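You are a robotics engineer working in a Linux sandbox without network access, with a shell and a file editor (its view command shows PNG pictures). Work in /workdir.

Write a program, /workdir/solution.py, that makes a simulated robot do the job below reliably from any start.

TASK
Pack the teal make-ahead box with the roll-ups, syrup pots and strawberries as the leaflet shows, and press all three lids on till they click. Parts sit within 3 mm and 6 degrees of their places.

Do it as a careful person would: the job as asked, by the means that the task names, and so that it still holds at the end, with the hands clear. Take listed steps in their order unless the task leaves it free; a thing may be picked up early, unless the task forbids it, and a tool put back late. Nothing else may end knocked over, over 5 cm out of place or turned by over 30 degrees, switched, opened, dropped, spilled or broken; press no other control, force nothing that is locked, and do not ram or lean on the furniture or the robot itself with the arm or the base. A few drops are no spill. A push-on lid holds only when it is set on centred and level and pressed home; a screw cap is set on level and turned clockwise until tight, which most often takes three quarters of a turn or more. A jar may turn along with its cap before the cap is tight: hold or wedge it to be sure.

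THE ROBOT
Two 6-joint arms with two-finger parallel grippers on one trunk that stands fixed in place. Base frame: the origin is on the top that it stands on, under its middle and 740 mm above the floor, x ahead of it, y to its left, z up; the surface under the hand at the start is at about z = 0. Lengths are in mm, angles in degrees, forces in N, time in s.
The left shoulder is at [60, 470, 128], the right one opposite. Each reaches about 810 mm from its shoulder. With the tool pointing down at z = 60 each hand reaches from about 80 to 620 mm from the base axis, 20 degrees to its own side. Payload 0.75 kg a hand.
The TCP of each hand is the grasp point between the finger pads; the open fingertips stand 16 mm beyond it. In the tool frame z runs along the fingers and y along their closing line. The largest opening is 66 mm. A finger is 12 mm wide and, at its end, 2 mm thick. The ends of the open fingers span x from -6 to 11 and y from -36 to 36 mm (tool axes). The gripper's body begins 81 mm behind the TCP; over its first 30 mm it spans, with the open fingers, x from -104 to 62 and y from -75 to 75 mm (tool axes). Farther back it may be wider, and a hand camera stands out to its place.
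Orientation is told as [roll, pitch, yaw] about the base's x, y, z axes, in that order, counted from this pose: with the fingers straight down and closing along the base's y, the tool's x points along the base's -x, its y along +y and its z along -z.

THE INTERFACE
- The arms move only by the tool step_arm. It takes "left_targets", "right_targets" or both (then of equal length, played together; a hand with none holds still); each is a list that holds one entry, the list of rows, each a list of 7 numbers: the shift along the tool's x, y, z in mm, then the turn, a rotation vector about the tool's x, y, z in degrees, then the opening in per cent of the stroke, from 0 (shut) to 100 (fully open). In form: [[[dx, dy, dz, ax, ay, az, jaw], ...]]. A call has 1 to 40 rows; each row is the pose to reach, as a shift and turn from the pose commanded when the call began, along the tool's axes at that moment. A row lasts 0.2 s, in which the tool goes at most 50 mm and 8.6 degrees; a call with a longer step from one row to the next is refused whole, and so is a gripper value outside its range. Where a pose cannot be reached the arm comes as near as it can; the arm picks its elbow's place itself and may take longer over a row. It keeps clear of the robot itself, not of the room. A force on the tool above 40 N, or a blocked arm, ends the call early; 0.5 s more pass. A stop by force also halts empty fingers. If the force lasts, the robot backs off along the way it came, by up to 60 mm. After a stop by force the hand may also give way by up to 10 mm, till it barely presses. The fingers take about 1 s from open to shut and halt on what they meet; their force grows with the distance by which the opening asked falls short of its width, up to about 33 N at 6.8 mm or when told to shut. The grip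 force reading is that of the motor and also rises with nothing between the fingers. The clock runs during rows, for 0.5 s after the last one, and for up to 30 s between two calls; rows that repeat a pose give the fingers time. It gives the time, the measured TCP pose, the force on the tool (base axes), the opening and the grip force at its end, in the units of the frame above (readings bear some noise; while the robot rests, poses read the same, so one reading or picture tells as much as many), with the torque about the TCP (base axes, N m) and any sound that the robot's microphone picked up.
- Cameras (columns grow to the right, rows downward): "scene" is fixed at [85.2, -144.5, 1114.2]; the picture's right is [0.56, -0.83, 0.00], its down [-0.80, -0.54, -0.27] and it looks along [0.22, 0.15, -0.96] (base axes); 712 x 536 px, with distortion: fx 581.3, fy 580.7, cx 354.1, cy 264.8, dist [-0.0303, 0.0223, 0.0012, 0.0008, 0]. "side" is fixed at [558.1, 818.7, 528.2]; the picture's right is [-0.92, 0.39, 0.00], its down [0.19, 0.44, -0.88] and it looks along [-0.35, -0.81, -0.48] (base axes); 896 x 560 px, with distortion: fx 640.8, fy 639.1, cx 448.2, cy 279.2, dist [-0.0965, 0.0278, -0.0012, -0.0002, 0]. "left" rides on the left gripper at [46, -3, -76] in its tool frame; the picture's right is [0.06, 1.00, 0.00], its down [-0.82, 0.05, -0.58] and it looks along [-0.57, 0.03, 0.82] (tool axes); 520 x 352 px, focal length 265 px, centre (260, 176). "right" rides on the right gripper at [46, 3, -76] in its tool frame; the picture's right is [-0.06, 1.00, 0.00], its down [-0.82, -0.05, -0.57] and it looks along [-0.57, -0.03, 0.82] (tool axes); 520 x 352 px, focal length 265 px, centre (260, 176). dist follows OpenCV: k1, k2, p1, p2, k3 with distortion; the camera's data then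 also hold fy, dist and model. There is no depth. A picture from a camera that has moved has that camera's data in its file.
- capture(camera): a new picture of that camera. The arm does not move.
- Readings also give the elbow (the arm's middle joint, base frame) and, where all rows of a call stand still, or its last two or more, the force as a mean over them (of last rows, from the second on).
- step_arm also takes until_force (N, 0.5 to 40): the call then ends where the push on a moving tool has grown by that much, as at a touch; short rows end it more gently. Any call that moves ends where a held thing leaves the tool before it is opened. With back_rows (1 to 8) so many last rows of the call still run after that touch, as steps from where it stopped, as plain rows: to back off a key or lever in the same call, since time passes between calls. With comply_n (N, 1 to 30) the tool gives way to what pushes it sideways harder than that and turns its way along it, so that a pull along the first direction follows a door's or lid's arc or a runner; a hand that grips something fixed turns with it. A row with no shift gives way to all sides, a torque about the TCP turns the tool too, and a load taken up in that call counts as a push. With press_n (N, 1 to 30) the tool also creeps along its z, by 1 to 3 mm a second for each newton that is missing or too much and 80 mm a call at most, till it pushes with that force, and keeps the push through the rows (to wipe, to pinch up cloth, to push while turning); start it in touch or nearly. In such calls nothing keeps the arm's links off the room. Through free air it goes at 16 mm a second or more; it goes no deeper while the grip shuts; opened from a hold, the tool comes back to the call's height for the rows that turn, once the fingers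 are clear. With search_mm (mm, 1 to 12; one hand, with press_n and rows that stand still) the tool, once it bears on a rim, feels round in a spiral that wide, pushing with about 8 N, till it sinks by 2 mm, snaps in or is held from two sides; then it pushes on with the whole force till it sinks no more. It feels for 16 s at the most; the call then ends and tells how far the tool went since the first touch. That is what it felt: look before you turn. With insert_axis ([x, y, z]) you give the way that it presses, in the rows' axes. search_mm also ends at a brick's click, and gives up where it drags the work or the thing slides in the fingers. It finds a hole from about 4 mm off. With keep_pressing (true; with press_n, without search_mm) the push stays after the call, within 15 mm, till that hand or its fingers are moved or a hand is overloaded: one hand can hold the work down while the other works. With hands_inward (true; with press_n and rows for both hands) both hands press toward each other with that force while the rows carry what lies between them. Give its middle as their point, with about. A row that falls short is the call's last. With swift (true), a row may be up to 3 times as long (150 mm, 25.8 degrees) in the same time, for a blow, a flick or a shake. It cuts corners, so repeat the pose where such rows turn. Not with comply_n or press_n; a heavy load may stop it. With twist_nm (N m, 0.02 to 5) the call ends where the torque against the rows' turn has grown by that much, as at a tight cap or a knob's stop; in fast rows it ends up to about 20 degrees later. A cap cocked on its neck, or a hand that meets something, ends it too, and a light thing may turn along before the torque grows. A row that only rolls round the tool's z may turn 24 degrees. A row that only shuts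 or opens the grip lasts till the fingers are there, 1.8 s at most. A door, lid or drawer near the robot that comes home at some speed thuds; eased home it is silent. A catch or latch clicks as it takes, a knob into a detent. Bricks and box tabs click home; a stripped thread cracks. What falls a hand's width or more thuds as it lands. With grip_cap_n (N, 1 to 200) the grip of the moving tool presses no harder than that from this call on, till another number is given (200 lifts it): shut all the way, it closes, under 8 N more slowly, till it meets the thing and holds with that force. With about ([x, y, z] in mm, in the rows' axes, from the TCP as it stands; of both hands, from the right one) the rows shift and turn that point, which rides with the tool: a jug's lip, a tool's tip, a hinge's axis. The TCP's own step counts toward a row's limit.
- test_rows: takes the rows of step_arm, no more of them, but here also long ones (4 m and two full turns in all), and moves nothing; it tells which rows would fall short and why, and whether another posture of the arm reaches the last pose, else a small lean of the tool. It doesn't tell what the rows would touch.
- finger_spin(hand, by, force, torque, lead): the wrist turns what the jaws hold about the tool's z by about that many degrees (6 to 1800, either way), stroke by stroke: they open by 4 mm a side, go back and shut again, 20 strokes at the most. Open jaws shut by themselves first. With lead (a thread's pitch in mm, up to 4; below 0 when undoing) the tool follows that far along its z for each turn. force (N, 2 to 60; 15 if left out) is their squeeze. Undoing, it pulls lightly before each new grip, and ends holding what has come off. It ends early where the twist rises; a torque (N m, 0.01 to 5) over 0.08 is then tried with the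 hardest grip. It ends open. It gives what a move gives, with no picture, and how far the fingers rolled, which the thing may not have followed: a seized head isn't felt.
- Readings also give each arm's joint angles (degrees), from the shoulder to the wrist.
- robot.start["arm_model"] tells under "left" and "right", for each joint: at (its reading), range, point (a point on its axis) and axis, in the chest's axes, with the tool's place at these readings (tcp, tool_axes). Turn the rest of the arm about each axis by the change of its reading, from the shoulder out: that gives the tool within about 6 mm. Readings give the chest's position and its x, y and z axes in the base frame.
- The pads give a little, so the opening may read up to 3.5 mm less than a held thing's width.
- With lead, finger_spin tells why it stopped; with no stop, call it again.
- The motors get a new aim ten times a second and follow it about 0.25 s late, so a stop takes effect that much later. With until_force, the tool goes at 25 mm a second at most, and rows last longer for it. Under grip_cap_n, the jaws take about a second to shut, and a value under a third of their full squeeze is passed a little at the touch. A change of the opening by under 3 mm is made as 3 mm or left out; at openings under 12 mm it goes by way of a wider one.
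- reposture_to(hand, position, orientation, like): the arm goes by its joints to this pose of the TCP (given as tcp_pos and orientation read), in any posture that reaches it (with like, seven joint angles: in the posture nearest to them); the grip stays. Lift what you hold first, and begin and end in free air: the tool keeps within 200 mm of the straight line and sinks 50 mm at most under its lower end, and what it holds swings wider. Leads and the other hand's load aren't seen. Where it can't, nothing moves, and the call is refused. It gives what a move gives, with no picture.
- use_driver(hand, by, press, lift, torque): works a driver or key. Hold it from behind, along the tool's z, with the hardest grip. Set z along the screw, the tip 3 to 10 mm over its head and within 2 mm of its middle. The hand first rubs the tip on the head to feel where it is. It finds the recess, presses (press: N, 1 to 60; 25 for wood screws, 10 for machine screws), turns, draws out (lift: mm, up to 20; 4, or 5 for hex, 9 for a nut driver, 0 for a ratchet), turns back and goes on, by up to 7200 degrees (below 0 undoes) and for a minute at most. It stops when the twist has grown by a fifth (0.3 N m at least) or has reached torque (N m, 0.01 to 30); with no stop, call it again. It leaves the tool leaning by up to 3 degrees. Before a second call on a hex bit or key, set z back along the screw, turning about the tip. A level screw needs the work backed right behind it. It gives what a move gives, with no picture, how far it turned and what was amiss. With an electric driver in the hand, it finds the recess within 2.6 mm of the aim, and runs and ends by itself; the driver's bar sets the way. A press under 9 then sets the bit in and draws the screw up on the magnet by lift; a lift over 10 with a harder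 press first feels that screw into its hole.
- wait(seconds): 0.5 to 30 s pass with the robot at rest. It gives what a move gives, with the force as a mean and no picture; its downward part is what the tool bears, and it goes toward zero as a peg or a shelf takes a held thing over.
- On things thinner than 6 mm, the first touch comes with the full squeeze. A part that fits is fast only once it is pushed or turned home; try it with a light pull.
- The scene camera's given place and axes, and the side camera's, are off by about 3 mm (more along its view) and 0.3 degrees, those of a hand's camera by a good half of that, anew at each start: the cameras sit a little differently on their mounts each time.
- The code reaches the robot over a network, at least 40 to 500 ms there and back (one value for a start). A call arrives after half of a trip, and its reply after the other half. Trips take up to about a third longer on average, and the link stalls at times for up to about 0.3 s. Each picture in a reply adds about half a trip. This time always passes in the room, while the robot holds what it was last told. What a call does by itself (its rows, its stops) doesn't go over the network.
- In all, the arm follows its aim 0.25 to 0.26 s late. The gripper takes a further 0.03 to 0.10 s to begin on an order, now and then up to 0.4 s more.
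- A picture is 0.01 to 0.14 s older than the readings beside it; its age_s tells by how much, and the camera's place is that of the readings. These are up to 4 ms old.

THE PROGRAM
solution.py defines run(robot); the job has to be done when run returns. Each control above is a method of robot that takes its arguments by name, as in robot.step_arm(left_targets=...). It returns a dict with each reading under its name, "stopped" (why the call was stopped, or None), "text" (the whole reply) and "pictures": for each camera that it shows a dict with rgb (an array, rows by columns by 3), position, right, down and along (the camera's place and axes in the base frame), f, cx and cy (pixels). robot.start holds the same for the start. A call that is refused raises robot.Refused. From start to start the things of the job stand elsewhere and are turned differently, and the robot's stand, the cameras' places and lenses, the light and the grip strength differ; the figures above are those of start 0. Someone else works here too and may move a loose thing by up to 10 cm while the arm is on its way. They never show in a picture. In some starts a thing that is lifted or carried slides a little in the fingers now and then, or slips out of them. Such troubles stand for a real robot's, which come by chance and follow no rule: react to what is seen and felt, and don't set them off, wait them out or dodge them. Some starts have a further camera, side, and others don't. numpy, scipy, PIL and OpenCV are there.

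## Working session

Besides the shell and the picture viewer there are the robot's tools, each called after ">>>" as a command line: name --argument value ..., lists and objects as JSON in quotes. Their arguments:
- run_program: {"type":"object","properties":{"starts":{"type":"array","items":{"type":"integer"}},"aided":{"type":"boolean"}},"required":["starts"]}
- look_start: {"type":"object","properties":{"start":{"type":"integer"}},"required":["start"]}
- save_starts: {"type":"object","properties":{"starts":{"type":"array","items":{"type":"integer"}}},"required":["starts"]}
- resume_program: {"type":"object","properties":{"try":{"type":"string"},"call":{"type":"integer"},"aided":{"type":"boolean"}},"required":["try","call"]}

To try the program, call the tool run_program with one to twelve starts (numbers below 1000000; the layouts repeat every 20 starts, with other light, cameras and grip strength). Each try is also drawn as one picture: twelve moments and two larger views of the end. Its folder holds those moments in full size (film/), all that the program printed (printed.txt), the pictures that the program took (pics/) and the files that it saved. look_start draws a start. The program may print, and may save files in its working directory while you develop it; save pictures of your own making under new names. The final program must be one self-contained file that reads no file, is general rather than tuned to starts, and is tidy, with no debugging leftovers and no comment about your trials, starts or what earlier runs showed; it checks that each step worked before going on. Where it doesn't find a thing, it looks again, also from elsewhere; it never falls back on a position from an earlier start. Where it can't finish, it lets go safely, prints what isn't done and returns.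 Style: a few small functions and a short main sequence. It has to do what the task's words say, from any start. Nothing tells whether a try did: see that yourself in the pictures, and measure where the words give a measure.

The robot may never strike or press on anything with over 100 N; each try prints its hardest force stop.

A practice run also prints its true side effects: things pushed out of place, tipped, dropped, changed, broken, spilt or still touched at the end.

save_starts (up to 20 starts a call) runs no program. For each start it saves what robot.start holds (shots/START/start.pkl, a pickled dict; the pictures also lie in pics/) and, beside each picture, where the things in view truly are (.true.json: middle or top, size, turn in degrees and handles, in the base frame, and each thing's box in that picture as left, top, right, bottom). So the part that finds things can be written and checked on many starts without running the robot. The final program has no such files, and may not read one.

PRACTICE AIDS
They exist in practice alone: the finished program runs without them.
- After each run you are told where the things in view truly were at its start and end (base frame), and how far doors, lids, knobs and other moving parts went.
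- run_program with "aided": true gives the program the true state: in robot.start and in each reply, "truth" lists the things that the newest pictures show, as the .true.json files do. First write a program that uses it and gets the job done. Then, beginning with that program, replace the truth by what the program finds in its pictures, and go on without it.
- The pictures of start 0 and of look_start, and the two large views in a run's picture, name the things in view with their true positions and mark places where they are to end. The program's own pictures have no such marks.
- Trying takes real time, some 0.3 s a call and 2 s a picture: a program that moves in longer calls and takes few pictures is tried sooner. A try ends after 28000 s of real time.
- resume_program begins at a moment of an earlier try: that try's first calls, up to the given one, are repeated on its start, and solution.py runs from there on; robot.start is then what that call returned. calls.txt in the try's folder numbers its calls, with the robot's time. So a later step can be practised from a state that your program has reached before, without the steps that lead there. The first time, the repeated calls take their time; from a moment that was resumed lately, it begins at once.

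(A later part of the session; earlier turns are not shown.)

```bash
cd /workdir; cat dev/dbg.py dev/x2.py dev/lv.py
```

```text
# ================================================================ development only
import os, pickle, time
np.set_printoptions(precision=2, suppress=True, linewidth=200)
NAMES = {'make-ahead box': BOX, 'long divider': LONG, 'short divider': SHORT, 'roll-up rack': RACK, 'french toast roll-up': ROLL,
         'syrup pot': POT, 'syrup pot lid': CAP, 'garnish strawberry': BERRY, 'make-ahead box lid': LID}
DBG = dict(n=0, log=[], fits=[], truth=None, room=None)
def truth_of(r):
    t = r.get('truth')
    return None if t is None else (t['things'] if isinstance(t, dict) else t)
def true_pose(t):
    k = NAMES[t['name']]
    return level(t['centre'][0], t['centre'][1], t['centre'][2] - k.height / 2, t['yaw'])
def show(T): return '(%.1f %.1f %.1f | %.1f tilt %.1f)' % (*T[:3, 3], heading(T), np.degrees(np.arccos(min(1, abs(T[2, 2])))))
_send = Arm.send
def send(self, aims, **o):
    ok = _send(self, aims, **o); r = self.reply; s = self.side
    extra = [l for l in r['text'].split('\n') if l and not l.startswith(('left_', 'right_', 'chest', 'clock', 'left joints', 'right joints'))]
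    print(f"\n  t={r['clock']:.0f} {s[0]} {show(self.pose)} o{self.opening} F{r[s + '_contact_force']} g{r[s + '_grasp_force']}", o or '', r['stopped'] or '', extra or '', end='')
    DBG['log'].append(dict(kind='move', side=s, r={k: v for k, v in r.items() if k != 'pictures'}, aim=self.aim, way=self.way.copy(), pose=self.pose))
    return ok
Arm.send = send
_move = Arm.move
def move(self, *goals, **o):
    ok = _move(self, *goals, **o); print(' miss', self.miss(goals[-1]).round(1), end=''); DBG['log'][-1]['goal'] = goals[-1]; DBG['log'][-1]['opt'] = o; return ok
Arm.move = move
def capture(self, name):
    r = self.robot.capture(camera=name); DBG['truth'] = truth_of(r); DBG['pic'] = r['pictures'][name]; DBG['room'] = self
    return _capture_from(self, r, name)
class _Fake:
    def __init__(s, r): s.r = r
    def capture(s, camera): return s.r
_capture = Room.capture
def _capture_from(self, r, name):
    real, self.robot = self.robot, _Fake(r)
    try: return _capture(self, name)
    finally: self.robot = real
Room.capture = capture
_observe = Room.observe
def observe(self, camera, view, thing, covers, slack=None):
    before = thing.place(); ok = _observe(self, camera, view, thing, covers, slack)
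    if ok is not None: DBG['fits'].append((thing, ok, twist(inv(before) @ thing.place())))
    return ok
Room.observe = observe
_look = Room.look
def look(self, name, *a, **k):
    DBG['fits'] = []; t0 = time.process_time(); out = _look(self, name, *a, **k); DBG['n'] += 1
    cam = self.cameras[name]; txt = []
    for thing, ok, d in DBG['fits']:
        s = f"{thing.kind.name}{'' if ok else ' NO'}"
        if abs(d).max() > 1.2: s += ' d' + str(d.round(1))
        c = [true_pose(t) for t in DBG['truth'] or [] if NAMES.get(t['name']) is thing.kind]
        if c:
            P = thing.place(); T = min(c, key=lambda T: norm(T[:3, 3] - P[:3, 3])); e = P[:3, 3] - T[:3, 3]
            y = 0 if thing.kind.turns is ROUND else wrap(heading(P) - heading(T), 360 / len(thing.kind.turns))
            if abs(e).max() > 2.5 or abs(y) > 2: s += ' ERR(%.1f %.1f %.1f|%.1f)' % (*e, y)
        if s != thing.kind.name: txt.append(s)
    print(f"\nLOOK {DBG['n']} {name} {time.process_time() - t0:.1f}s:", '; '.join(txt))
    ok, jpg = cv2.imencode('.png', DBG['pic']['rgb'][:, :, ::-1])
    DBG['log'].append(dict(kind='look', n=DBG['n'], name=name, png=jpg, pic={k: v for k, v in DBG['pic'].items() if k != 'rgb'}, cam=cam.place(), truth=DBG['truth'],
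                           things=[(t.kind.name, t.place(), t.parent.side if t.parent else None, {a: b for a, b, _ in DBG['fits']}.get(t)) for t in self.things],
                           arms={s: (a.place(), a.opening, a.angles, a.errors, self.cameras[s].pose) for s, a in self.arms.items()}))
    return out
Room.look = look
def dump(): pickle.dump(DBG['log'], open('log.pkl', 'wb'))
def from_truth(room):
    rng = np.random.default_rng(0); tr = truth_of(room.robot.capture(camera='scene'))
    for t in tr:
        if t['name'] in NAMES:
            k = NAMES[t['name']]; T = true_pose(t); T[2, 3] = 9.2 if k is ROLL else 0 if T[2, 3] < 2 else 4.3
            room.things.append(Thing(room.belief, k, T @ level(*rng.normal(0, 2, 2), 0, rng.normal(0, 1)), variances(4, 4, .4, .2, .2, .1 if k.turns is ROUND else 3)))


def hand(x, y, z, yaw=0, pitch=0):
    return level(x, y, z, yaw) @ pose(turn=(0, pitch, 0)) @ DOWN


def viewpoint(side, target, yaw, slant, distance, above=12):
    """The tool pose whose camera looks at target along the heading yaw, slant degrees off the plumb line."""
    camera = level(*target, yaw) @ pose(turn=(0, -slant, 0)) @ pose((0, 0, distance))
    return camera @ pose(turn=(0, 35 - above, 0)) @ DOWN @ pose(-MOUNTS[side][:3, 3])


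def travel(arm, goal, height=100, **options):
    z = max(height, min(arm.pose[2, 3], goal[2, 3]))
    goals = [raised(T, z - T[2, 3]) for T in (arm.pose, goal) if T[2, 3] < z - 3]
    return arm.move(*goals, goal, **options)


def truth_line(kind, box=None):
    out = []
    B = [true_pose(t) for t in DBG['truth'] if t['name'] == 'make-ahead box']
    for t in DBG['truth']:
        if NAMES.get(t['name']) is kind:
            out.append(show(inv(B[0]) @ true_pose(t) if B else true_pose(t)) + ' t%s' % t['tilt'])
    print('   TRUE in box', kind.name, *out)


class Job:
    def __init__(self, robot):
        self.room = room = Room(robot); self.robot = robot
        self.L, self.R = L, R = room.arms['left'], room.arms['right']
        L.move(hand(250, 330, 220, -30), jaw=66); R.move(hand(250, -300, 220, 30), jaw=66)
        for side in room.arms: room.calibrate_mount(side)
        from_truth(room); room.look('scene')
        self.box = [t for t in room.things if t.kind is BOX][0]
        self.done = []

    def other(self, arm): return self.L if arm is self.R else self.R

    def calibrate(self):
        room, box = self.room, self.box
        for arm, s in ((self.L, -1), (self.R, 1)):
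            c = box.place()[:3, 3] + (0, 0, 30); base = np.degrees(np.arctan2(c[1] - SHOULDERS[arm.side][1], c[0] - 60))
            for dy, slant, dist in ((0, 35, 320), (-40, 42, 290), (40, 42, 290)):
                T = viewpoint(arm.side, c, base + dy, slant, dist)
                if arm.strain(T) < 1: arm.move(T); room.look(arm.side)
            arm.move(hand(280, c[1] - 320 * s, 200, 0)); room.look(arm.side)

    def watch(self, arm):
        c = self.box.place()[:3, 3] + (0, 0, 55)
        travel(arm, viewpoint(arm.side, c, -110 if arm is self.L else 110, 58, 350), jaw=66)

    def take(self, arm, thing, G, margin=16):
        room, kind = self.room, thing.kind
        travel(arm, raised(thing.place() @ G, 95) @ pose((35, 0, 0)), jaw=66); room.look(arm.side, thing)
        top = kind.height - (G @ pose((0, 0, 16)))[2, 3]
        arm.move(raised(thing.place() @ G, max(top + 22, 45))); room.look(arm.side, thing)
        arm.move(raised(thing.place() @ G, top + 5), jaw=kind.width + margin, pace=8)
        arm.move(thing.place() @ G, pace=6)
        arm.set_jaw(0, grip_cap_n=kind.squeeze)
        off = twist(inv(arm.place()) @ thing.place() @ G) * (1, 0, 1, 0, 1, 0)
        A = adjoint(G @ pose((3, 0, 16 - kind.past)))
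        thing.restart(nudged(np.eye(4), off) @ inv(G), A @ variances(.7, .15, .7, .4, 1, .3) @ A.T, arm)
        thing.slack = A @ variances(4, .3, 4, 1, 6, 1) @ A.T
        print('TOOK', kind.name, 'opening', arm.opening, 'off', off)

    def release(self, arm, thing, margin, rise=60):
        arm.set_jaw(thing.kind.width + margin)
        thing.restart(thing.place(), variances(1.5, 1.5, 1.5, 1, 1, 1.5)); thing.slack = NUDGED
        arm.move(arm.pose @ pose((0, 0, -rise)), pace=8, touch=True)

    def place_box(self):
        room, box = self.room, self.box
        shift = [t for t in room.things if t.kind is SHORT][0].place()[1, 3] + 225
        goal = level(195, 5 + .7 * shift, 0, -90)
        opts = [(max(arm.strain(raised(T @ G, 50)) for T in (box.place(), goal)), arm, G) for arm in (self.L, self.R)
                for G in [pose((0, -183 * k, 0)) @ pose(BOX.hold) @ level(yaw=f) @ pose(-np.array(BOX.hold)) @ BOX.grip(0) for k in (0, 1) for f in (0, 180)]]
        st, arm, G = min(opts, key=lambda o: o[0]); print('strain', st, arm.side)
        self.take(arm, box, G, 20)
        arm.move(raised(arm.pose, 32), raised(goal @ G, 32), pace=8, touch=True)
        arm.move(goal @ G, pace=4, touch=True)
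        self.release(arm, box, 18)
        box.restart(goal, variances(4, 4, .3, .15, .15, 2))
        for a in (arm, self.other(arm)):
            self.watch(a); room.look(a.side, box)

    def wiggle(self, arm, goal, radius, yaw):
        wrist = goal @ pose((0, 0, -199.8))
        a = np.arange(1, 13) * 2 * np.pi / 10; r = np.degrees(radius / 240) * np.r_[.5, np.ones(9), .5, 0]
        goals = [wrist @ pose(turn=(k * np.sin(t), k * np.cos(t), yaw * (k > 0) * np.sin(1.5 * t))) @ pose((0, 0, 199.8)) for t, k in zip(a, r)]
        arm.move(*goals, touch=True)

    def put(self, arm, kind, target, lean=0, meet=8, margin=7, clear=62, drop=0):
        """meet: height over the seat where it can first touch"""
        room, box = self.room, self.box; other = self.other(arm)
        thing = min((t for t in room.things if t.kind is kind and t not in self.done), key=lambda t: norm(t.place()[:3, 3] - box.place()[:3, 3]))
        opts = []
        for f in (0, 180):
            G = kind.grip(f, lean)
            for t in kind.turns:
                P, Q = thing.place() @ level(yaw=t) @ G, box.place() @ target @ G
                pts = carried(P, np.vstack([np.linspace(a[:4], a[4:8], 6).reshape(-1, 3) for a in both_fingers(FINGER, min(66, kind.width + 16))]))
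                gap = min(o.kind.shape.gap(carried(inv(o.place()), pts)) for o in room.things if o is not thing)
                opts.append((max(arm.strain(raised(P, 50)), arm.strain(raised(Q, 60))) + .003 * (abs(arm.readings_for(P)[0][5]) + abs(arm.readings_for(Q)[0][5])) + max(0, 8 - gap) * .2, G, t, gap))
        c, G, t, gap = min(opts, key=lambda o: o[0]); print('=====', kind.name, 'cost', round(c, 2), 'turn', t, 'gap', round(gap, 1))
        G = level(yaw=t) @ G; target = target @ level(yaw=-t)
        self.take(arm, thing, G)
        up = clear + 8 - thing.place()[2, 3]
        arm.move(raised(arm.pose, 25), pace=6, touch=True); room.look(arm.side, thing)
        goal = lambda: box.place() @ target @ inv(thing.pose)
        arm.move(raised(arm.pose, up - 25), raised(goal(), clear + 12 - target[2, 3]), pace=20)
        room.look(other.side, thing, box); room.look(arm.side, thing, box)
        print('   in hand', twist(thing.pose @ G))
        hs = [h for h in (clear - target[2, 3], meet + 14, meet + 8, meet + 3) if h <= clear - target[2, 3]]
        for h in hs:
            arm.move(raised(goal(), h), pace=5)
        room.look(other.side, thing, box); room.look(arm.side, thing, box); truth_line(kind)
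        print('   est in box', show(inv(box.place()) @ thing.place()))
        if kind in (LONG, SHORT):
            for k, r in enumerate((0, 1, 1.5, 2.2, 3, 3)):
                T = raised(goal(), meet - 10)
                if r: self.wiggle(arm, T, r, r * .5)
                else: arm.move(T, pace=3, touch=True)
                if arm.miss(T)[2] < 4.5: break
            print('   WIGGLES', k)
        arm.move(raised(goal(), drop - 2), pace=4, touch=True)
        room.look(other.side, thing, box); room.look(arm.side, thing, box); truth_line(kind)
        self.release(arm, thing, margin)
        arm.move(raised(box.place() @ target @ G, 85) @ pose((25, 0, 0)), jaw=66); room.look(arm.side, thing, box)
        print('PLACED', kind.name, twist(inv(box.place() @ target) @ thing.place())); truth_line(kind)
        self.done.append(thing)
        return thing, G

    def press(self, arm, thing, G, force):
        top = level(*carried(thing.place(), (0, 0, thing.kind.height)), heading(thing.place() @ G) + 180) @ DOWN @ pose((-3, 0, -16))
        arm.move(raised(top, 25), jaw=10); arm.move(raised(top, 8), pace=5); arm.move(raised(top, 3), pace=5); arm.move(raised(top, -3), pace=3, touch=True)
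        before = arm.read_pose
        arm.send([arm.aim] * 25, press_n=force); print(arm.reply['text'])
        self.room.look(self.other(arm).side, thing)
        arm.send([arm.aim @ pose((0, 0, -20))] * 2); arm.send([arm.aim @ pose((0, 0, -60))] * 2)
        arm.way[1:3] = -1; arm.learn_lag(300)
        arm.move(raised(top, 85) @ pose((25, 0, 0)), jaw=66); self.room.look(arm.side, thing, self.box); truth_line(thing.kind)


def job(robot):
    J = Job(robot); L, R = J.L, J.R
    J.calibrate(); J.place_box()
    J.put(R, LONG, level(9, 0, 3, 90), meet=39.5, margin=12)
    J.put(R, SHORT, level(61.5, 0, 3), meet=39.5, margin=12)
    J.watch(R)
    J.put(L, RACK, level(-53.7, 0, 3), meet=5, margin=12)
    for y, lean in ((64.15, 14), (26.1, -9), (-64.15, -14), (-26.1, 9)):
        J.put(L, ROLL, level(-53.7, y, 6), lean, meet=10)
    for y in (47, -47): J.put(L, POT, level(83.5, y, 3), meet=8)
    J.watch(L)
    for y in (47, -47):
        t, G = J.put(R, CAP, level(83.5, y, 28), meet=8)
        J.press(R, t, G, 20)
    J.watch(R)
    for y in (47, -47): J.put(L, BERRY, level(36.8, y, 3, 90), meet=10, drop=5)
    J.watch(L)
    t, G = J.put(R, LID, level(0, 0, 47), meet=9, clear=70, margin=12)
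    J.press(R, t, G, 25)
    J.watch(R)


def run(robot):
    try: job(robot)
    finally: dump()
"""lv.py RUN n,n,n cols scale [raw] [crop=x,y,w,h]  : overlays of logged looks (turned upright)"""
import sys, pickle, glob
import numpy as np, cv2
np.set_printoptions(precision=2, suppress=True, linewidth=220)
for f in sorted(glob.glob('/workdir/dev/src/*.py')): exec(compile(open(f).read(), f, 'exec'))
KIND = {k.name: k for k in list(globals().values()) if isinstance(k, Kind)}
def loadlog(run): return pickle.load(open(glob.glob(f'/workdir/runs/{run}*/log.pkl')[0], 'rb'))
def looks(run): return {l['n']: l for l in loadlog(run) if l['kind'] == 'look'}
def picture(l): return {**l['pic'], 'rgb': cv2.imdecode(l['png'], 1)[:, :, ::-1].copy()}
def tile(ims, cols, out='/workdir/w/s.png'):
    ims = list(ims); h = max(i.shape[0] for i in ims); w = max(i.shape[1] for i in ims)
    ims = [np.pad(i, ((0, h - i.shape[0]), (0, w - i.shape[1]), (0, 0))) for i in ims]
    while len(ims) % cols: ims.append(np.zeros_like(ims[0]))
    cv2.imwrite(out, np.vstack([np.hstack(ims[i:i + cols]) for i in range(0, len(ims), cols)]))
def coversof(l):
    back = inv(l['cam']); c = [(KIND[n].shape, back @ T, .7) for n, T, *_ in l['things']]
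    return c + [(Shape(both_fingers(FINGER, a[1]) + HAND, 3), back @ a[0], 1.) for a in l['arms'].values()]
def overlay(l, scale=1.5, raw=False, gamma=.8, crop=None):
    v = View(picture(l)); src = picture(l)['rgb'] if l['name'] != 'scene' else v.image
    im = cv2.resize((255 * np.clip(src / 255, 0, 1) ** gamma).astype(np.uint8)[:, :, ::-1], None, fx=scale, fy=scale, interpolation=cv2.INTER_CUBIC)
    if not raw:
        cov = coversof(l); oks = [t[3] for t in l['things']] + ['f', 'f']
        for k, (sh, T, _) in enumerate(cov):
            o = Outline(v, sh, T, cov[:k] + cov[k + 1:]); col = {True: (0, 255, 0), False: (0, 0, 255), None: (255, 128, 0), 'f': (255, 0, 255)}[oks[k] if oks[k] in (None, 'f') else bool(oks[k])]
            for p in o.pixels: cv2.circle(im, tuple(np.round(((p + .5) * scale - .5) * 4).astype(int)), 3, col, -1, shift=2)
    if l['name'] != 'scene': im = im[::-1, ::-1].copy()
    if crop: x, y, w, h = (int(c * scale) for c in crop); im = im[y:y + h, x:x + w].copy()
    cv2.putText(im, f"{l['n']} {l['name']}", (5, 20), 0, .7, (0, 255, 255), 2)
    return im
if __name__ == '__main__':
    L = looks(sys.argv[1]); ns = [n for part in sys.argv[2].split(',') for n in range(int(part.split('-')[0]), int(part.split('-')[-1]) + 1)]
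    crop = [list(map(int, a[5:].split(','))) for a in sys.argv if a.startswith('crop=')]; g = [float(a[2:]) for a in sys.argv if a.startswith('g=')]
    tile([overlay(L[n], float(sys.argv[4]), 'raw' in sys.argv, g[0] if g else .8, crop[0] if crop else None) for n in ns if n in L], int(sys.argv[3]))
```

```bash
cd /workdir; grep -nE '=====|TOOK|WIGGLES|PLACED|TRUE in box|click|stop|est in box|in hand' runs/010_start13/printed.txt | cut -c1-260
```

```text
39:  t=44 r (260.4 -98.6 44.8 | 164.4 tilt 0.6) o3.6 F[-0.4, -0.8, 3.0] g29.8 {'grip_cap_n': 200}  TOOK box opening 3.6 off [-0.59  0.   -0.98 -0.   -0.02  0.  ]
50:===== long divider cost 0.97 turn 180 gap 13.3
60:  t=75 r (282.1 -240.2 47.2 | -90.2 tilt 0.4) o2.9 F[-0.7, -0.8, 5.4] g29.9 {'grip_cap_n': 200}  TOOK long divider opening 2.9 off [-0.51  0.    0.04 -0.   -0.39 -0.  ]
69:   in hand [  1.52   0.26   9.68  -0.56 -10.64   0.04]
78:   TRUE in box long divider (9.0 0.0 44.0 | -90.0 tilt 0.0) t1
79:   est in box (10.8 0.4 43.8 | -90.0 tilt 1.0)
81:  t=90 r (222.9 -4.5 84.4 | 179.6 tilt 10.1) o2.9 F[0.4, 0.4, 0.4] g29.9    miss [ 0.4 -0.7 -1.3 -0.   0.3 -0.1]   WIGGLES 0
87:   TRUE in box long divider (8.0 1.0 5.0 | -90.0 tilt 0.0) t2
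93:PLACED long divider [-1.28  0.05  0.64  0.33  0.79  0.01]
94:   TRUE in box long divider (8.0 1.0 4.0 | -90.0 tilt 0.0) t0
95:===== short divider cost 0.54 turn 0 gap 50.7
105:  t=109 r (241.2 -225.4 46.3 | -90.1 tilt 0.1) o2.9 F[0.3, 0.5, 6.9] g30.1 {'grip_cap_n': 200}  TOOK short divider opening 2.9 off [ 0.02  0.   -0.52 -0.    0.   -0.  ]
114:   in hand [-0.03  0.03 -0.44 -0.1   0.37  0.11]
123:   TRUE in box short divider (60.0 1.0 44.0 | 0.0 tilt 0.0) t0
124:   est in box (61.2 0.7 44.7 | -0.0 tilt 0.1)
126:  t=123 r (196.2 -54.8 73.8 | -90.2 tilt 0.5) o2.9 F[-0.6, 0.4, 0.7] g30.3    miss [ 0.2 -0.2  0.1 -0.  -0.  -0.1]   WIGGLES 0
132:   TRUE in box short divider (60.0 1.0 4.0 | -1.0 tilt 0.0) t0
138:PLACED short divider [ 1.07  0.39 -1.69 -1.75 -0.25 -0.04]
139:   TRUE in box short divider (60.0 1.0 4.0 | -1.0 tilt 0.0) t0
141:  t=134 r (275.0 -198.8 203.1 | -70.0 tilt 34.9) o66.1 F[-0.6, 0.4, -2.2] g0.0    miss [ 1.7 -1.7 -0.7 -0.1  0.2  0.1]===== rack cost 0.76 turn 0 gap 72.8
151:  t=144 l (412.4 375.0 40.6 | 89.7 tilt 0.3) o3.2 F[-0.1, -0.6, 5.5] g30.1 {'grip_cap_n': 200}  TOOK rack opening 3.2 off [ 0.75 -0.   -0.41 -0.    0.09 -0.  ]
160:   in hand [ 1.04  0.03 -0.19 -0.   -0.18 -0.06]
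169:   TRUE in box rack (-53.0 1.0 22.0 | -1.0 tilt 0.0) t21
170:   est in box (-46.5 0.8 24.8 | -0.6 tilt 20.3)
176:   TRUE in box rack (-52.0 1.0 22.0 | -1.0 tilt 0.0) t21
182:PLACED rack [ 10.73   1.67  21.07  -0.23 -21.09   0.28]
183:   TRUE in box rack (-51.0 1.0 22.0 | 0.0 tilt 0.0) t22
184:===== roll-up cost 0.48 turn 0 gap 16.0
194:  t=178 l (313.0 220.9 30.3 | 89.6 tilt 14.0) o20.3 F[-1.4, -0.7, 1.8] g1.4 {'grip_cap_n': 4}  TOOK roll-up opening 20.3 off [-0.89  0.   -1.16 -0.    0.01 -0.  ]
203:   in hand [-4.58 -0.05  9.61  0.   -8.11  1.28]
212:   TRUE in box roll-up (-221.0 285.0 9.2 | 0.0 tilt 0.0) t6 (-221.0 229.0 9.2 | 0.0 tilt 0.0) t6 (-221.0 173.0 9.2 | 0.0 tilt 0.0) t6 (-56.0 62.0 29.2 | -2.0 tilt 0.0) t20
213:   est in box (-53.9 64.8 18.7 | 0.6 tilt 0.4)
219:   TRUE in box roll-up (-221.0 285.0 9.2 | 0.0 tilt 0.0) t6 (-221.0 229.0 9.2 | 0.0 tilt 0.0) t6 (-221.0 173.0 9.2 | 0.0 tilt 0.0) t6 (-56.0 63.0 28.2 | -2.0 tilt 0.0) t19
225:PLACED roll-up [ 1.39  6.59  8.05  1.25 -0.96 -0.38]
226:   TRUE in box roll-up (-221.0 285.0 9.2 | 0.0 tilt 0.0) t6 (-221.0 229.0 9.2 | 0.0 tilt 0.0) t6 (-221.0 173.0 9.2 | 0.0 tilt 0.0) t6 (-62.0 64.0 27.2 | -1.0 tilt 0.0) t20
227:===== roll-up cost 0.72 turn 0 gap 11.9
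237:  t=210 l (372.9 219.1 30.0 | 90.0 tilt 9.1) o21.1 F[0.6, 0.2, 2.7] g1.5 {'grip_cap_n': 4}  TOOK roll-up opening 21.1 off [ 0.68  0.   -2.25 -0.    0.04  0.  ]
246:   in hand [-6.39  0.15  8.4  -0.04 -5.33  1.17]
255:   TRUE in box roll-up (-221.0 285.0 9.2 | 0.0 tilt 0.0) t6 (-221.0 229.0 9.2 | 0.0 tilt 0.0) t6 (-60.0 26.0 28.2 | 3.0 tilt 0.0) t23 (-62.0 64.0 27.2 | -1.0 tilt 0.0) t20
256:   est in box (-53.4 25.6 18.5 | -0.1 tilt 0.3)
262:   TRUE in box roll-up (-221.0 285.0 9.2 | 0.0 tilt 0.0) t6 (-221.0 229.0 9.2 | 0.0 tilt 0.0) t6 (-60.0 28.0 27.2 | 1.0 tilt 0.0) t28 (-62.0 66.0 26.2 | -1.0 tilt 0.0) t21
268:PLACED roll-up [ 2.21  3.13  5.36  0.89 -1.25  0.49]
269:   TRUE in box roll-up (-221.0 285.0 9.2 | 0.0 tilt 0.0) t6 (-221.0 229.0 9.2 | 0.0 tilt 0.0) t6 (-62.0 30.0 27.2 | -3.0 tilt 0.0) t24 (-62.0 68.0 26.2 | -5.0 tilt 0.0) t19
270:===== roll-up cost 0.83 turn 0 gap 9.9
280:  t=244 l (430.4 219.7 30.7 | 89.9 tilt 14.2) o21.4 F[0.0, -0.5, 1.0] g4.0 {'grip_cap_n': 4}  TOOK roll-up opening 21.4 off [-0.22  0.   -1.46 -0.   -0.09  0.  ]
289:   in hand [-6.52  0.14  8.78  0.02 -6.17  1.33]
298:   TRUE in box roll-up (-221.0 285.0 9.2 | 0.0 tilt 0.0) t6 (-58.0 -64.0 28.2 | 4.0 tilt 0.0) t20 (-62.0 30.0 27.2 | -3.0 tilt 0.0) t24 (-62.0 68.0 26.2 | -5.0 tilt 0.0) t19
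299:   est in box (-52.7 -65.0 19.7 | -0.3 tilt 0.2)
305:   TRUE in box roll-up (-222.0 285.0 9.2 | 0.0 tilt 0.0) t6 (-60.0 -62.0 28.2 | 2.0 tilt 0.0) t26 (-63.0 30.0 27.2 | -3.0 tilt 0.0) t24 (-63.0 68.0 26.2 | -5.0 tilt 0.0) t20
311:PLACED roll-up [ 2.58 -5.04  8.12 -0.37 -0.91  0.32]
312:   TRUE in box roll-up (-222.0 285.0 9.2 | 0.0 tilt 0.0) t6 (-63.0 -66.0 27.2 | 3.0 tilt 0.0) t40 (-63.0 30.0 27.2 | -3.0 tilt 0.0) t23 (-63.0 69.0 26.2 | -5.0 tilt 0.0) t20
313:===== roll-up cost 0.65 turn 0 gap 125.1
323:  t=279 l (482.8 219.4 32.4 | 89.9 tilt 8.9) o20.9 F[-0.6, -1.1, 3.0] g4.6 {'grip_cap_n': 4}  TOOK roll-up opening 20.9 off [ 0.08  0.   -0.02 -0.    0.16 -0.  ]
332:   in hand [-5.19  0.1  10.82  0.04 -6.17  1.15]
341:   TRUE in box roll-up (-59.0 -28.0 29.2 | -1.0 tilt 0.0) t16 (-63.0 -66.0 27.2 | 3.0 tilt 0.0) t40 (-62.0 30.0 27.2 | -3.0 tilt 0.0) t23 (-63.0 69.0 26.2 | -5.0 tilt 0.0) t20
342:   est in box (-53.6 -25.2 19.0 | 0.3 tilt 0.1)
348:   TRUE in box roll-up (-59.0 -27.0 28.2 | -1.0 tilt 0.0) t17 (-63.0 -66.0 26.2 | 3.0 tilt 0.0) t40 (-62.0 30.0 27.2 | -3.0 tilt 0.0) t23 (-63.0 69.0 26.2 | -5.0 tilt 0.0) t20
354:PLACED roll-up [ 2.53  0.49  4.08  0.47 -0.85 -1.07]
355:   TRUE in box roll-up (-62.0 -28.0 27.2 | 3.0 tilt 0.0) t19 (-63.0 -66.0 26.2 | 5.0 tilt 0.0) t56 (-62.0 30.0 27.2 | -3.0 tilt 0.0) t22 (-62.0 69.0 26.2 | -5.0 tilt 0.0) t21
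356:===== syrup pot cost 1.13 turn 60 gap 13.7
366:  t=318 l (262.6 331.7 42.6 | 149.9 tilt 0.2) o41.2 F[-0.3, -0.1, 5.3] g7.8 {'grip_cap_n': 8}  TOOK syrup pot opening 41.2 off [-0.08  0.   -0.44 -0.    0.06  0.  ]
375:   in hand [-0.26  0.05  0.51 -0.2  -0.48 -0.05]
384:   TRUE in box syrup pot (-407.0 61.0 4.5 | 0.0 tilt 0.0) t0 (84.0 46.0 10.5 | -60.0 tilt 0.0) t0
385:   est in box (85.3 47.2 9.9 | -60.2 tilt 0.9)
391:   TRUE in box syrup pot (-407.0 61.0 4.5 | 0.0 tilt 0.0) t0 (82.0 46.0 4.5 | -60.0 tilt 0.0) t1
397:PLACED syrup pot [-0.28  0.45  0.21  0.67 -0.47 -0.05]
398:   TRUE in box syrup pot (-407.0 61.0 4.5 | 0.0 tilt 0.0) t0 (82.0 47.0 4.5 | -60.0 tilt 0.0) t0
399:===== syrup pot cost 0.99 turn 75 gap 91.8
409:  t=353 l (262.8 408.1 42.6 | 164.5 tilt 0.3) o41.2 F[0.0, -0.4, 3.5] g6.8 {'grip_cap_n': 8}  TOOK syrup pot opening 41.2 off [-0.37 -0.   -0.04  0.    0.03  0.  ]
418:   in hand [-0.58  0.13  0.88  0.56 -0.69 -0.06]
427:   TRUE in box syrup pot (84.0 -47.0 12.5 | -75.0 tilt 0.0) t0 (82.0 47.0 4.5 | -60.0 tilt 0.0) t0
428:   est in box (82.4 -46.4 13.7 | -74.7 tilt 0.8)
434:   TRUE in box syrup pot (84.0 -47.0 3.5 | -76.0 tilt 0.0) t0 (82.0 47.0 4.5 | -60.0 tilt 0.0) t0
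440:PLACED syrup pot [-0.72 -0.24  2.45 -0.13 -0.23  0.09]
441:   TRUE in box syrup pot (84.0 -47.0 4.5 | -76.0 tilt 0.0) t0 (82.0 47.0 4.5 | -60.0 tilt 0.0) t0
443:  t=380 l (271.4 200.9 200.6 | 70.1 tilt 35.1) o66.1 F[1.5, -1.4, -0.3] g0.1    miss [-1.7  1.2 -0.8  0.1  0.5 -0.2]===== pot lid cost 0.42 turn 345 gap 91.9
453:  t=391 r (97.0 -277.1 18.4 | -105.4 tilt 1.6) o47.0 F[-0.6, -0.6, 5.0] g7.9 {'grip_cap_n': 8}  TOOK pot lid opening 47.0 off [-0.31 -0.   -1.55  0.    0.    0.  ]
462:   in hand [ 0.18  0.05 -0.2   0.22 -0.43  0.14]
471:   TRUE in box pot lid (82.0 46.0 35.8 | 13.0 tilt 0.0) t2 (446.0 68.0 3.8 | -13.0 tilt 0.0) t0
472:   est in box (83.1 45.4 38.7 | 15.1 tilt 1.2)
478:   TRUE in box pot lid (81.0 47.0 31.8 | 13.0 tilt 0.0) t1 (446.0 68.0 3.8 | -13.0 tilt 0.0) t0
484:PLACED pot lid [ 1.15  0.09  3.68 -0.9   3.32  0.12]
485:   TRUE in box pot lid (82.0 47.0 30.8 | 12.0 tilt 0.0) t0 (446.0 68.0 3.8 | -13.0 tilt 0.0) t0
521:   TRUE in box pot lid (81.0 47.0 29.8 | 12.0 tilt 0.0) t0 (446.0 68.0 3.8 | -13.0 tilt 0.0) t0
522:===== pot lid cost 0.25 turn 285 gap 34.0
532:  t=445 r (268.1 -449.5 22.3 | -176.9 tilt 0.4) o50.8 F[1.3, -3.7, 3.2] g6.0 {'grip_cap_n': 8}  TOOK pot lid opening 50.8 off [ 0.45  0.   -0.55 -0.   -0.04 -0.  ]
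541:   in hand [ 0.45  0.   -0.55 -0.   -0.04 -0.  ]
550:   TRUE in box pot lid (81.0 47.0 29.8 | 12.0 tilt 0.0) t0 (445.0 67.0 3.8 | -10.0 tilt 0.0) t0
551:   est in box (83.2 -46.9 38.8 | 74.9 tilt 0.3)
557:   TRUE in box pot lid (82.0 47.0 29.8 | 12.0 tilt 0.0) t0 (446.0 67.0 3.8 | -10.0 tilt 0.0) t0
563:PLACED pot lid [11.31  5.52 12.6   2.13  0.68 -1.02]
564:   TRUE in box pot lid (82.0 47.0 29.8 | 12.0 tilt 0.0) t0 (446.0 67.0 3.8 | -10.0 tilt 0.0) t0
599:   TRUE in box pot lid (82.0 47.0 29.8 | 12.0 tilt 0.0) t0 (446.0 67.0 3.8 | -10.0 tilt 0.0) t0
601:  t=487 r (275.1 -198.9 202.2 | -69.8 tilt 35.0) o65.5 F[-1.5, -1.3, -1.6] g0.0    miss [ 1.3 -2.1 -0.9  0.   0.1  0.2]===== strawberry cost 1.25 turn 0 gap 14.7
611:  t=500 l (248.5 184.9 26.6 | -1.3 tilt 1.0) o41.0 F[-0.6, 0.5, 2.4] g3.8 {'grip_cap_n': 4}  TOOK strawberry opening 41.0 off [ 0.9   0.   -1.74 -0.    0.42 -0.  ]
620:   in hand [ 0.83  0.1   0.47  0.72 -6.23  0.24]
629:   TRUE in box strawberry (-256.0 54.0 4.6 | 0.0 tilt 0.0) t0 (37.0 46.0 17.6 | 91.0 tilt 0.0) t8
630:   est in box (36.5 46.9 17.5 | 90.0 tilt 1.6)
636:   TRUE in box strawberry (-256.0 54.0 4.6 | 0.0 tilt 0.0) t0 (37.0 45.0 4.6 | 91.0 tilt 0.0) t7
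642:PLACED strawberry [-1.06  0.36  1.77 -0.01  0.47 -0.07]
643:   TRUE in box strawberry (-257.0 53.0 4.6 | 0.0 tilt 0.0) t0 (35.0 46.0 3.6 | 91.0 tilt 0.0) t0
644:===== strawberry cost 1.25 turn 0 gap 64.5
654:  t=538 l (249.4 260.0 25.8 | -0.8 tilt 0.5) o41.0 F[-0.9, 0.7, 1.1] g3.5 {'grip_cap_n': 4}  TOOK strawberry opening 41.0 off [ 0.52  0.   -1.43 -0.    0.35 -0.  ]
659:  t=544 l (206.6 128.1 93.9 | 39.6 tilt 2.5) o21.1 F[-0.9, 2.0, 0.1] g0.1  stopped in row 11 (left hand): the held thing left the tool; the commanded pose is now the measured one ['stopped in row 11 (left hand): the held thing left the tool; the commanded 
663:   in hand [ 0.47  0.05  0.23  0.48 -5.01  0.54]
672:   TRUE in box strawberry (-186.0 30.0 4.6 | 29.0 tilt 0.0) t40 (35.0 46.0 3.6 | 91.0 tilt 0.0) t0
673:   est in box (40.1 -46.6 14.9 | 90.6 tilt 1.1)
679:   TRUE in box strawberry (-186.0 30.0 4.6 | 29.0 tilt 0.0) t40 (35.0 46.0 3.6 | 91.0 tilt 0.0) t0
685:PLACED strawberry [ 2.73 -0.01  4.54 -0.41  0.02 -0.05]
686:   TRUE in box strawberry (-186.0 31.0 4.6 | 29.0 tilt 0.0) t40 (35.0 47.0 3.6 | 91.0 tilt 0.0) t0
688:  t=570 l (272.5 204.4 202.7 | 70.0 tilt 35.0) o66.1 F[1.3, -0.9, -0.4] g0.1    miss [-0.9  1.2 -1.   0.   0.2 -0.1]===== box lid cost 0.94 turn 0 gap 136.4
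697:  t=578 r (412.5 -313.5 59.1 | -89.6 tilt 1.4) o34.9 F[-1.2, -0.2, 4.1] g0.6  stopped in row 4 (right hand): the force on the tool passed its limit at 51 N (the readings are from after the stop); the commanded pose is now the measured one ['stops so far: 1
698:  t=579 r (410.5 -312.7 59.1 | -89.9 tilt 1.0) o0.0 F[-2.7, 1.0, 6.1] g24.7 {'grip_cap_n': 200}  ['stops so far: 1, the hardest at 51 N']TOOK box lid opening 0.0 off [ 3.4  -0.   24.9  -0.    0.45  0.  ]
700:  t=581 r (411.5 -312.5 84.7 | -90.3 tilt 1.4) o0.0 F[0.8, -0.3, -2.6] g24.4   ['stops so far: 1, the hardest at 51 N'] miss [ 1.   0.2  0.6 -0.1 -0.4 -0.4]
703:  t=586 r (199.4 7.8 133.3 | -90.2 tilt 0.5) o0.0 F[-0.5, -3.4, -1.4] g24.2   ['stops so far: 1, the hardest at 51 N'] miss [ 1.8  0.6 -2.2 -0.6 -0.6  0. ]
707:   in hand [ 3.4   0.   24.9   0.    0.45  0.  ]
709:  t=589 r (197.4 7.7 123.1 | -90.2 tilt 0.8) o0.0 F[1.4, 4.5, 0.5] g24.8   ['stops so far: 1, the hardest at 51 N'] miss [-0.   0.6 -0.2 -0.  -0.1 -0. ]
710:  t=590 r (197.4 7.6 123.2 | -90.2 tilt 0.8) o0.0 F[1.3, 4.6, 0.4] g24.8   ['stops so far: 1, the hardest at 51 N'] miss [-0.   0.5 -0.1 -0.  -0.1 -0. ]
711:  t=592 r (197.5 6.8 115.5 | -90.1 tilt 1.1) o0.0 F[1.0, 2.5, -0.1] g24.6   ['stops so far: 1, the hardest at 51 N'] miss [ 0.1 -0.3 -1.9  0.2  0.3  0.1]
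712:  t=592 r (199.3 6.5 112.6 | -90.6 tilt 1.0) o0.0 F[0.1, 0.1, 0.5] g24.8   ['stops so far: 1, the hardest at 51 N'] miss [ 1.9 -0.6  0.3  0.1 -0.2 -0.4]
716:   TRUE in box box lid (315.0 222.0 4.5 | 0.0 tilt 0.0) t0
717:   est in box (0.5 2.2 59.2 | -0.5 tilt 0.2)
719:  t=595 r (197.1 6.8 98.9 | -90.3 tilt 0.9) o0.0 F[0.3, 0.5, 3.0] g24.7   ['stops so far: 1, the hardest at 51 N'] miss [-0.3 -0.3  0.7  0.  -0.1 -0.2]
723:   TRUE in box box lid (315.0 222.0 4.5 | 0.0 tilt 0.0) t0
725:  t=598 r (195.3 7.0 98.9 | -90.0 tilt 1.0) o26.1 F[-1.4, -0.8, 4.7] g0.8   ['stops so far: 1, the hardest at 51 N']
726:  t=601 r (194.1 6.5 159.3 | -90.0 tilt 0.9) o25.9 F[1.0, 1.2, -1.6] g0.0   ['stops so far: 1, the hardest at 51 N'] miss [-1.1  0.5  0.3 -0.1  0.1  0.1]
727:  t=602 r (198.3 -22.6 160.3 | -89.6 tilt 1.3) o66.1 F[1.2, 4.0, -0.2] g0.0   ['stops so far: 1, the hardest at 51 N'] miss [ 0.8 -1.8  0.4  0.2  0.1 -0.2]
729:PLACED box lid [ 0.25 -1.98 -1.12 -1.24  0.1  -0.41]
730:   TRUE in box box lid (315.0 222.0 4.5 | 0.0 tilt 0.0) t0
732:  t=604 r (195.4 4.9 112.5 | -89.9 tilt 0.3) o10.3 F[-1.7, -3.0, -0.6] g0.0   ['stops so far: 1, the hardest at 51 N'] miss [ 0.1  0.9  0.5  0.  -0.3  0.1]
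733:  t=606 r (193.0 5.8 97.9 | -89.9 tilt 0.5) o10.4 F[-0.7, -0.3, 11.7] g0.6   ['stops so far: 1, the hardest at 51 N'] miss [-2.3  1.8  3.   0.3  0.3  0.1]
734:  t=607 r (191.8 6.6 96.4 | -89.8 tilt 0.9) o10.4 F[0.1, 2.9, 4.4] g0.3   ['stops so far: 1, the hardest at 51 N'] miss [-3.5  2.5  6.4  0.9  0.2  0.2]
735:  t=609 r (192.9 8.1 91.9 | -90.3 tilt 1.3) o10.4 F[-0.8, 3.5, 7.8] g0.4   ['stops so far: 1, the hardest at 51 N'] miss [-2.4  4.1  8.   1.3  0.1 -0.3]
736:  t=614 r (184.6 12.9 61.9 | -88.6 tilt 2.0) o10.8 F[-3.2, -3.0, 25.5] g1.8 {'press_n': 25}  ['stops so far: 1, the hardest at 51 N']clock: 614.4
758:stops so far: 1, the hardest at 51 N
762:  t=616 r (184.9 9.7 62.2 | -89.8 tilt 0.8) o10.6 F[-2.1, 3.7, 3.9] g1.0   ['stops so far: 1, the hardest at 51 N']
763:  t=617 r (201.0 -2.2 101.9 | -91.2 tilt 2.6) o10.3 F[0.0, 1.3, -1.8] g0.1   ['stops so far: 1, the hardest at 51 N']
764:  t=619 r (194.8 -21.3 169.6 | -89.9 tilt 0.7) o66.1 F[0.5, 0.8, -2.0] g0.0   ['stops so far: 1, the hardest at 51 N'] miss [-0.5 -0.3 -2.3 -0.7 -0.1  0.2]
766:   TRUE in box box lid (305.5 209.5 4.5 | -2.0 tilt 0.0) t0
768:  t=622 r (275.6 -216.8 202.4 | -69.7 tilt 34.9) o66.1 F[2.0, 2.3, -0.1] g0.1   ['stops so far: 1, the hardest at 51 N'] miss [ 0.2  0.7 -1.  -0.3  0.4  0.6]
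```

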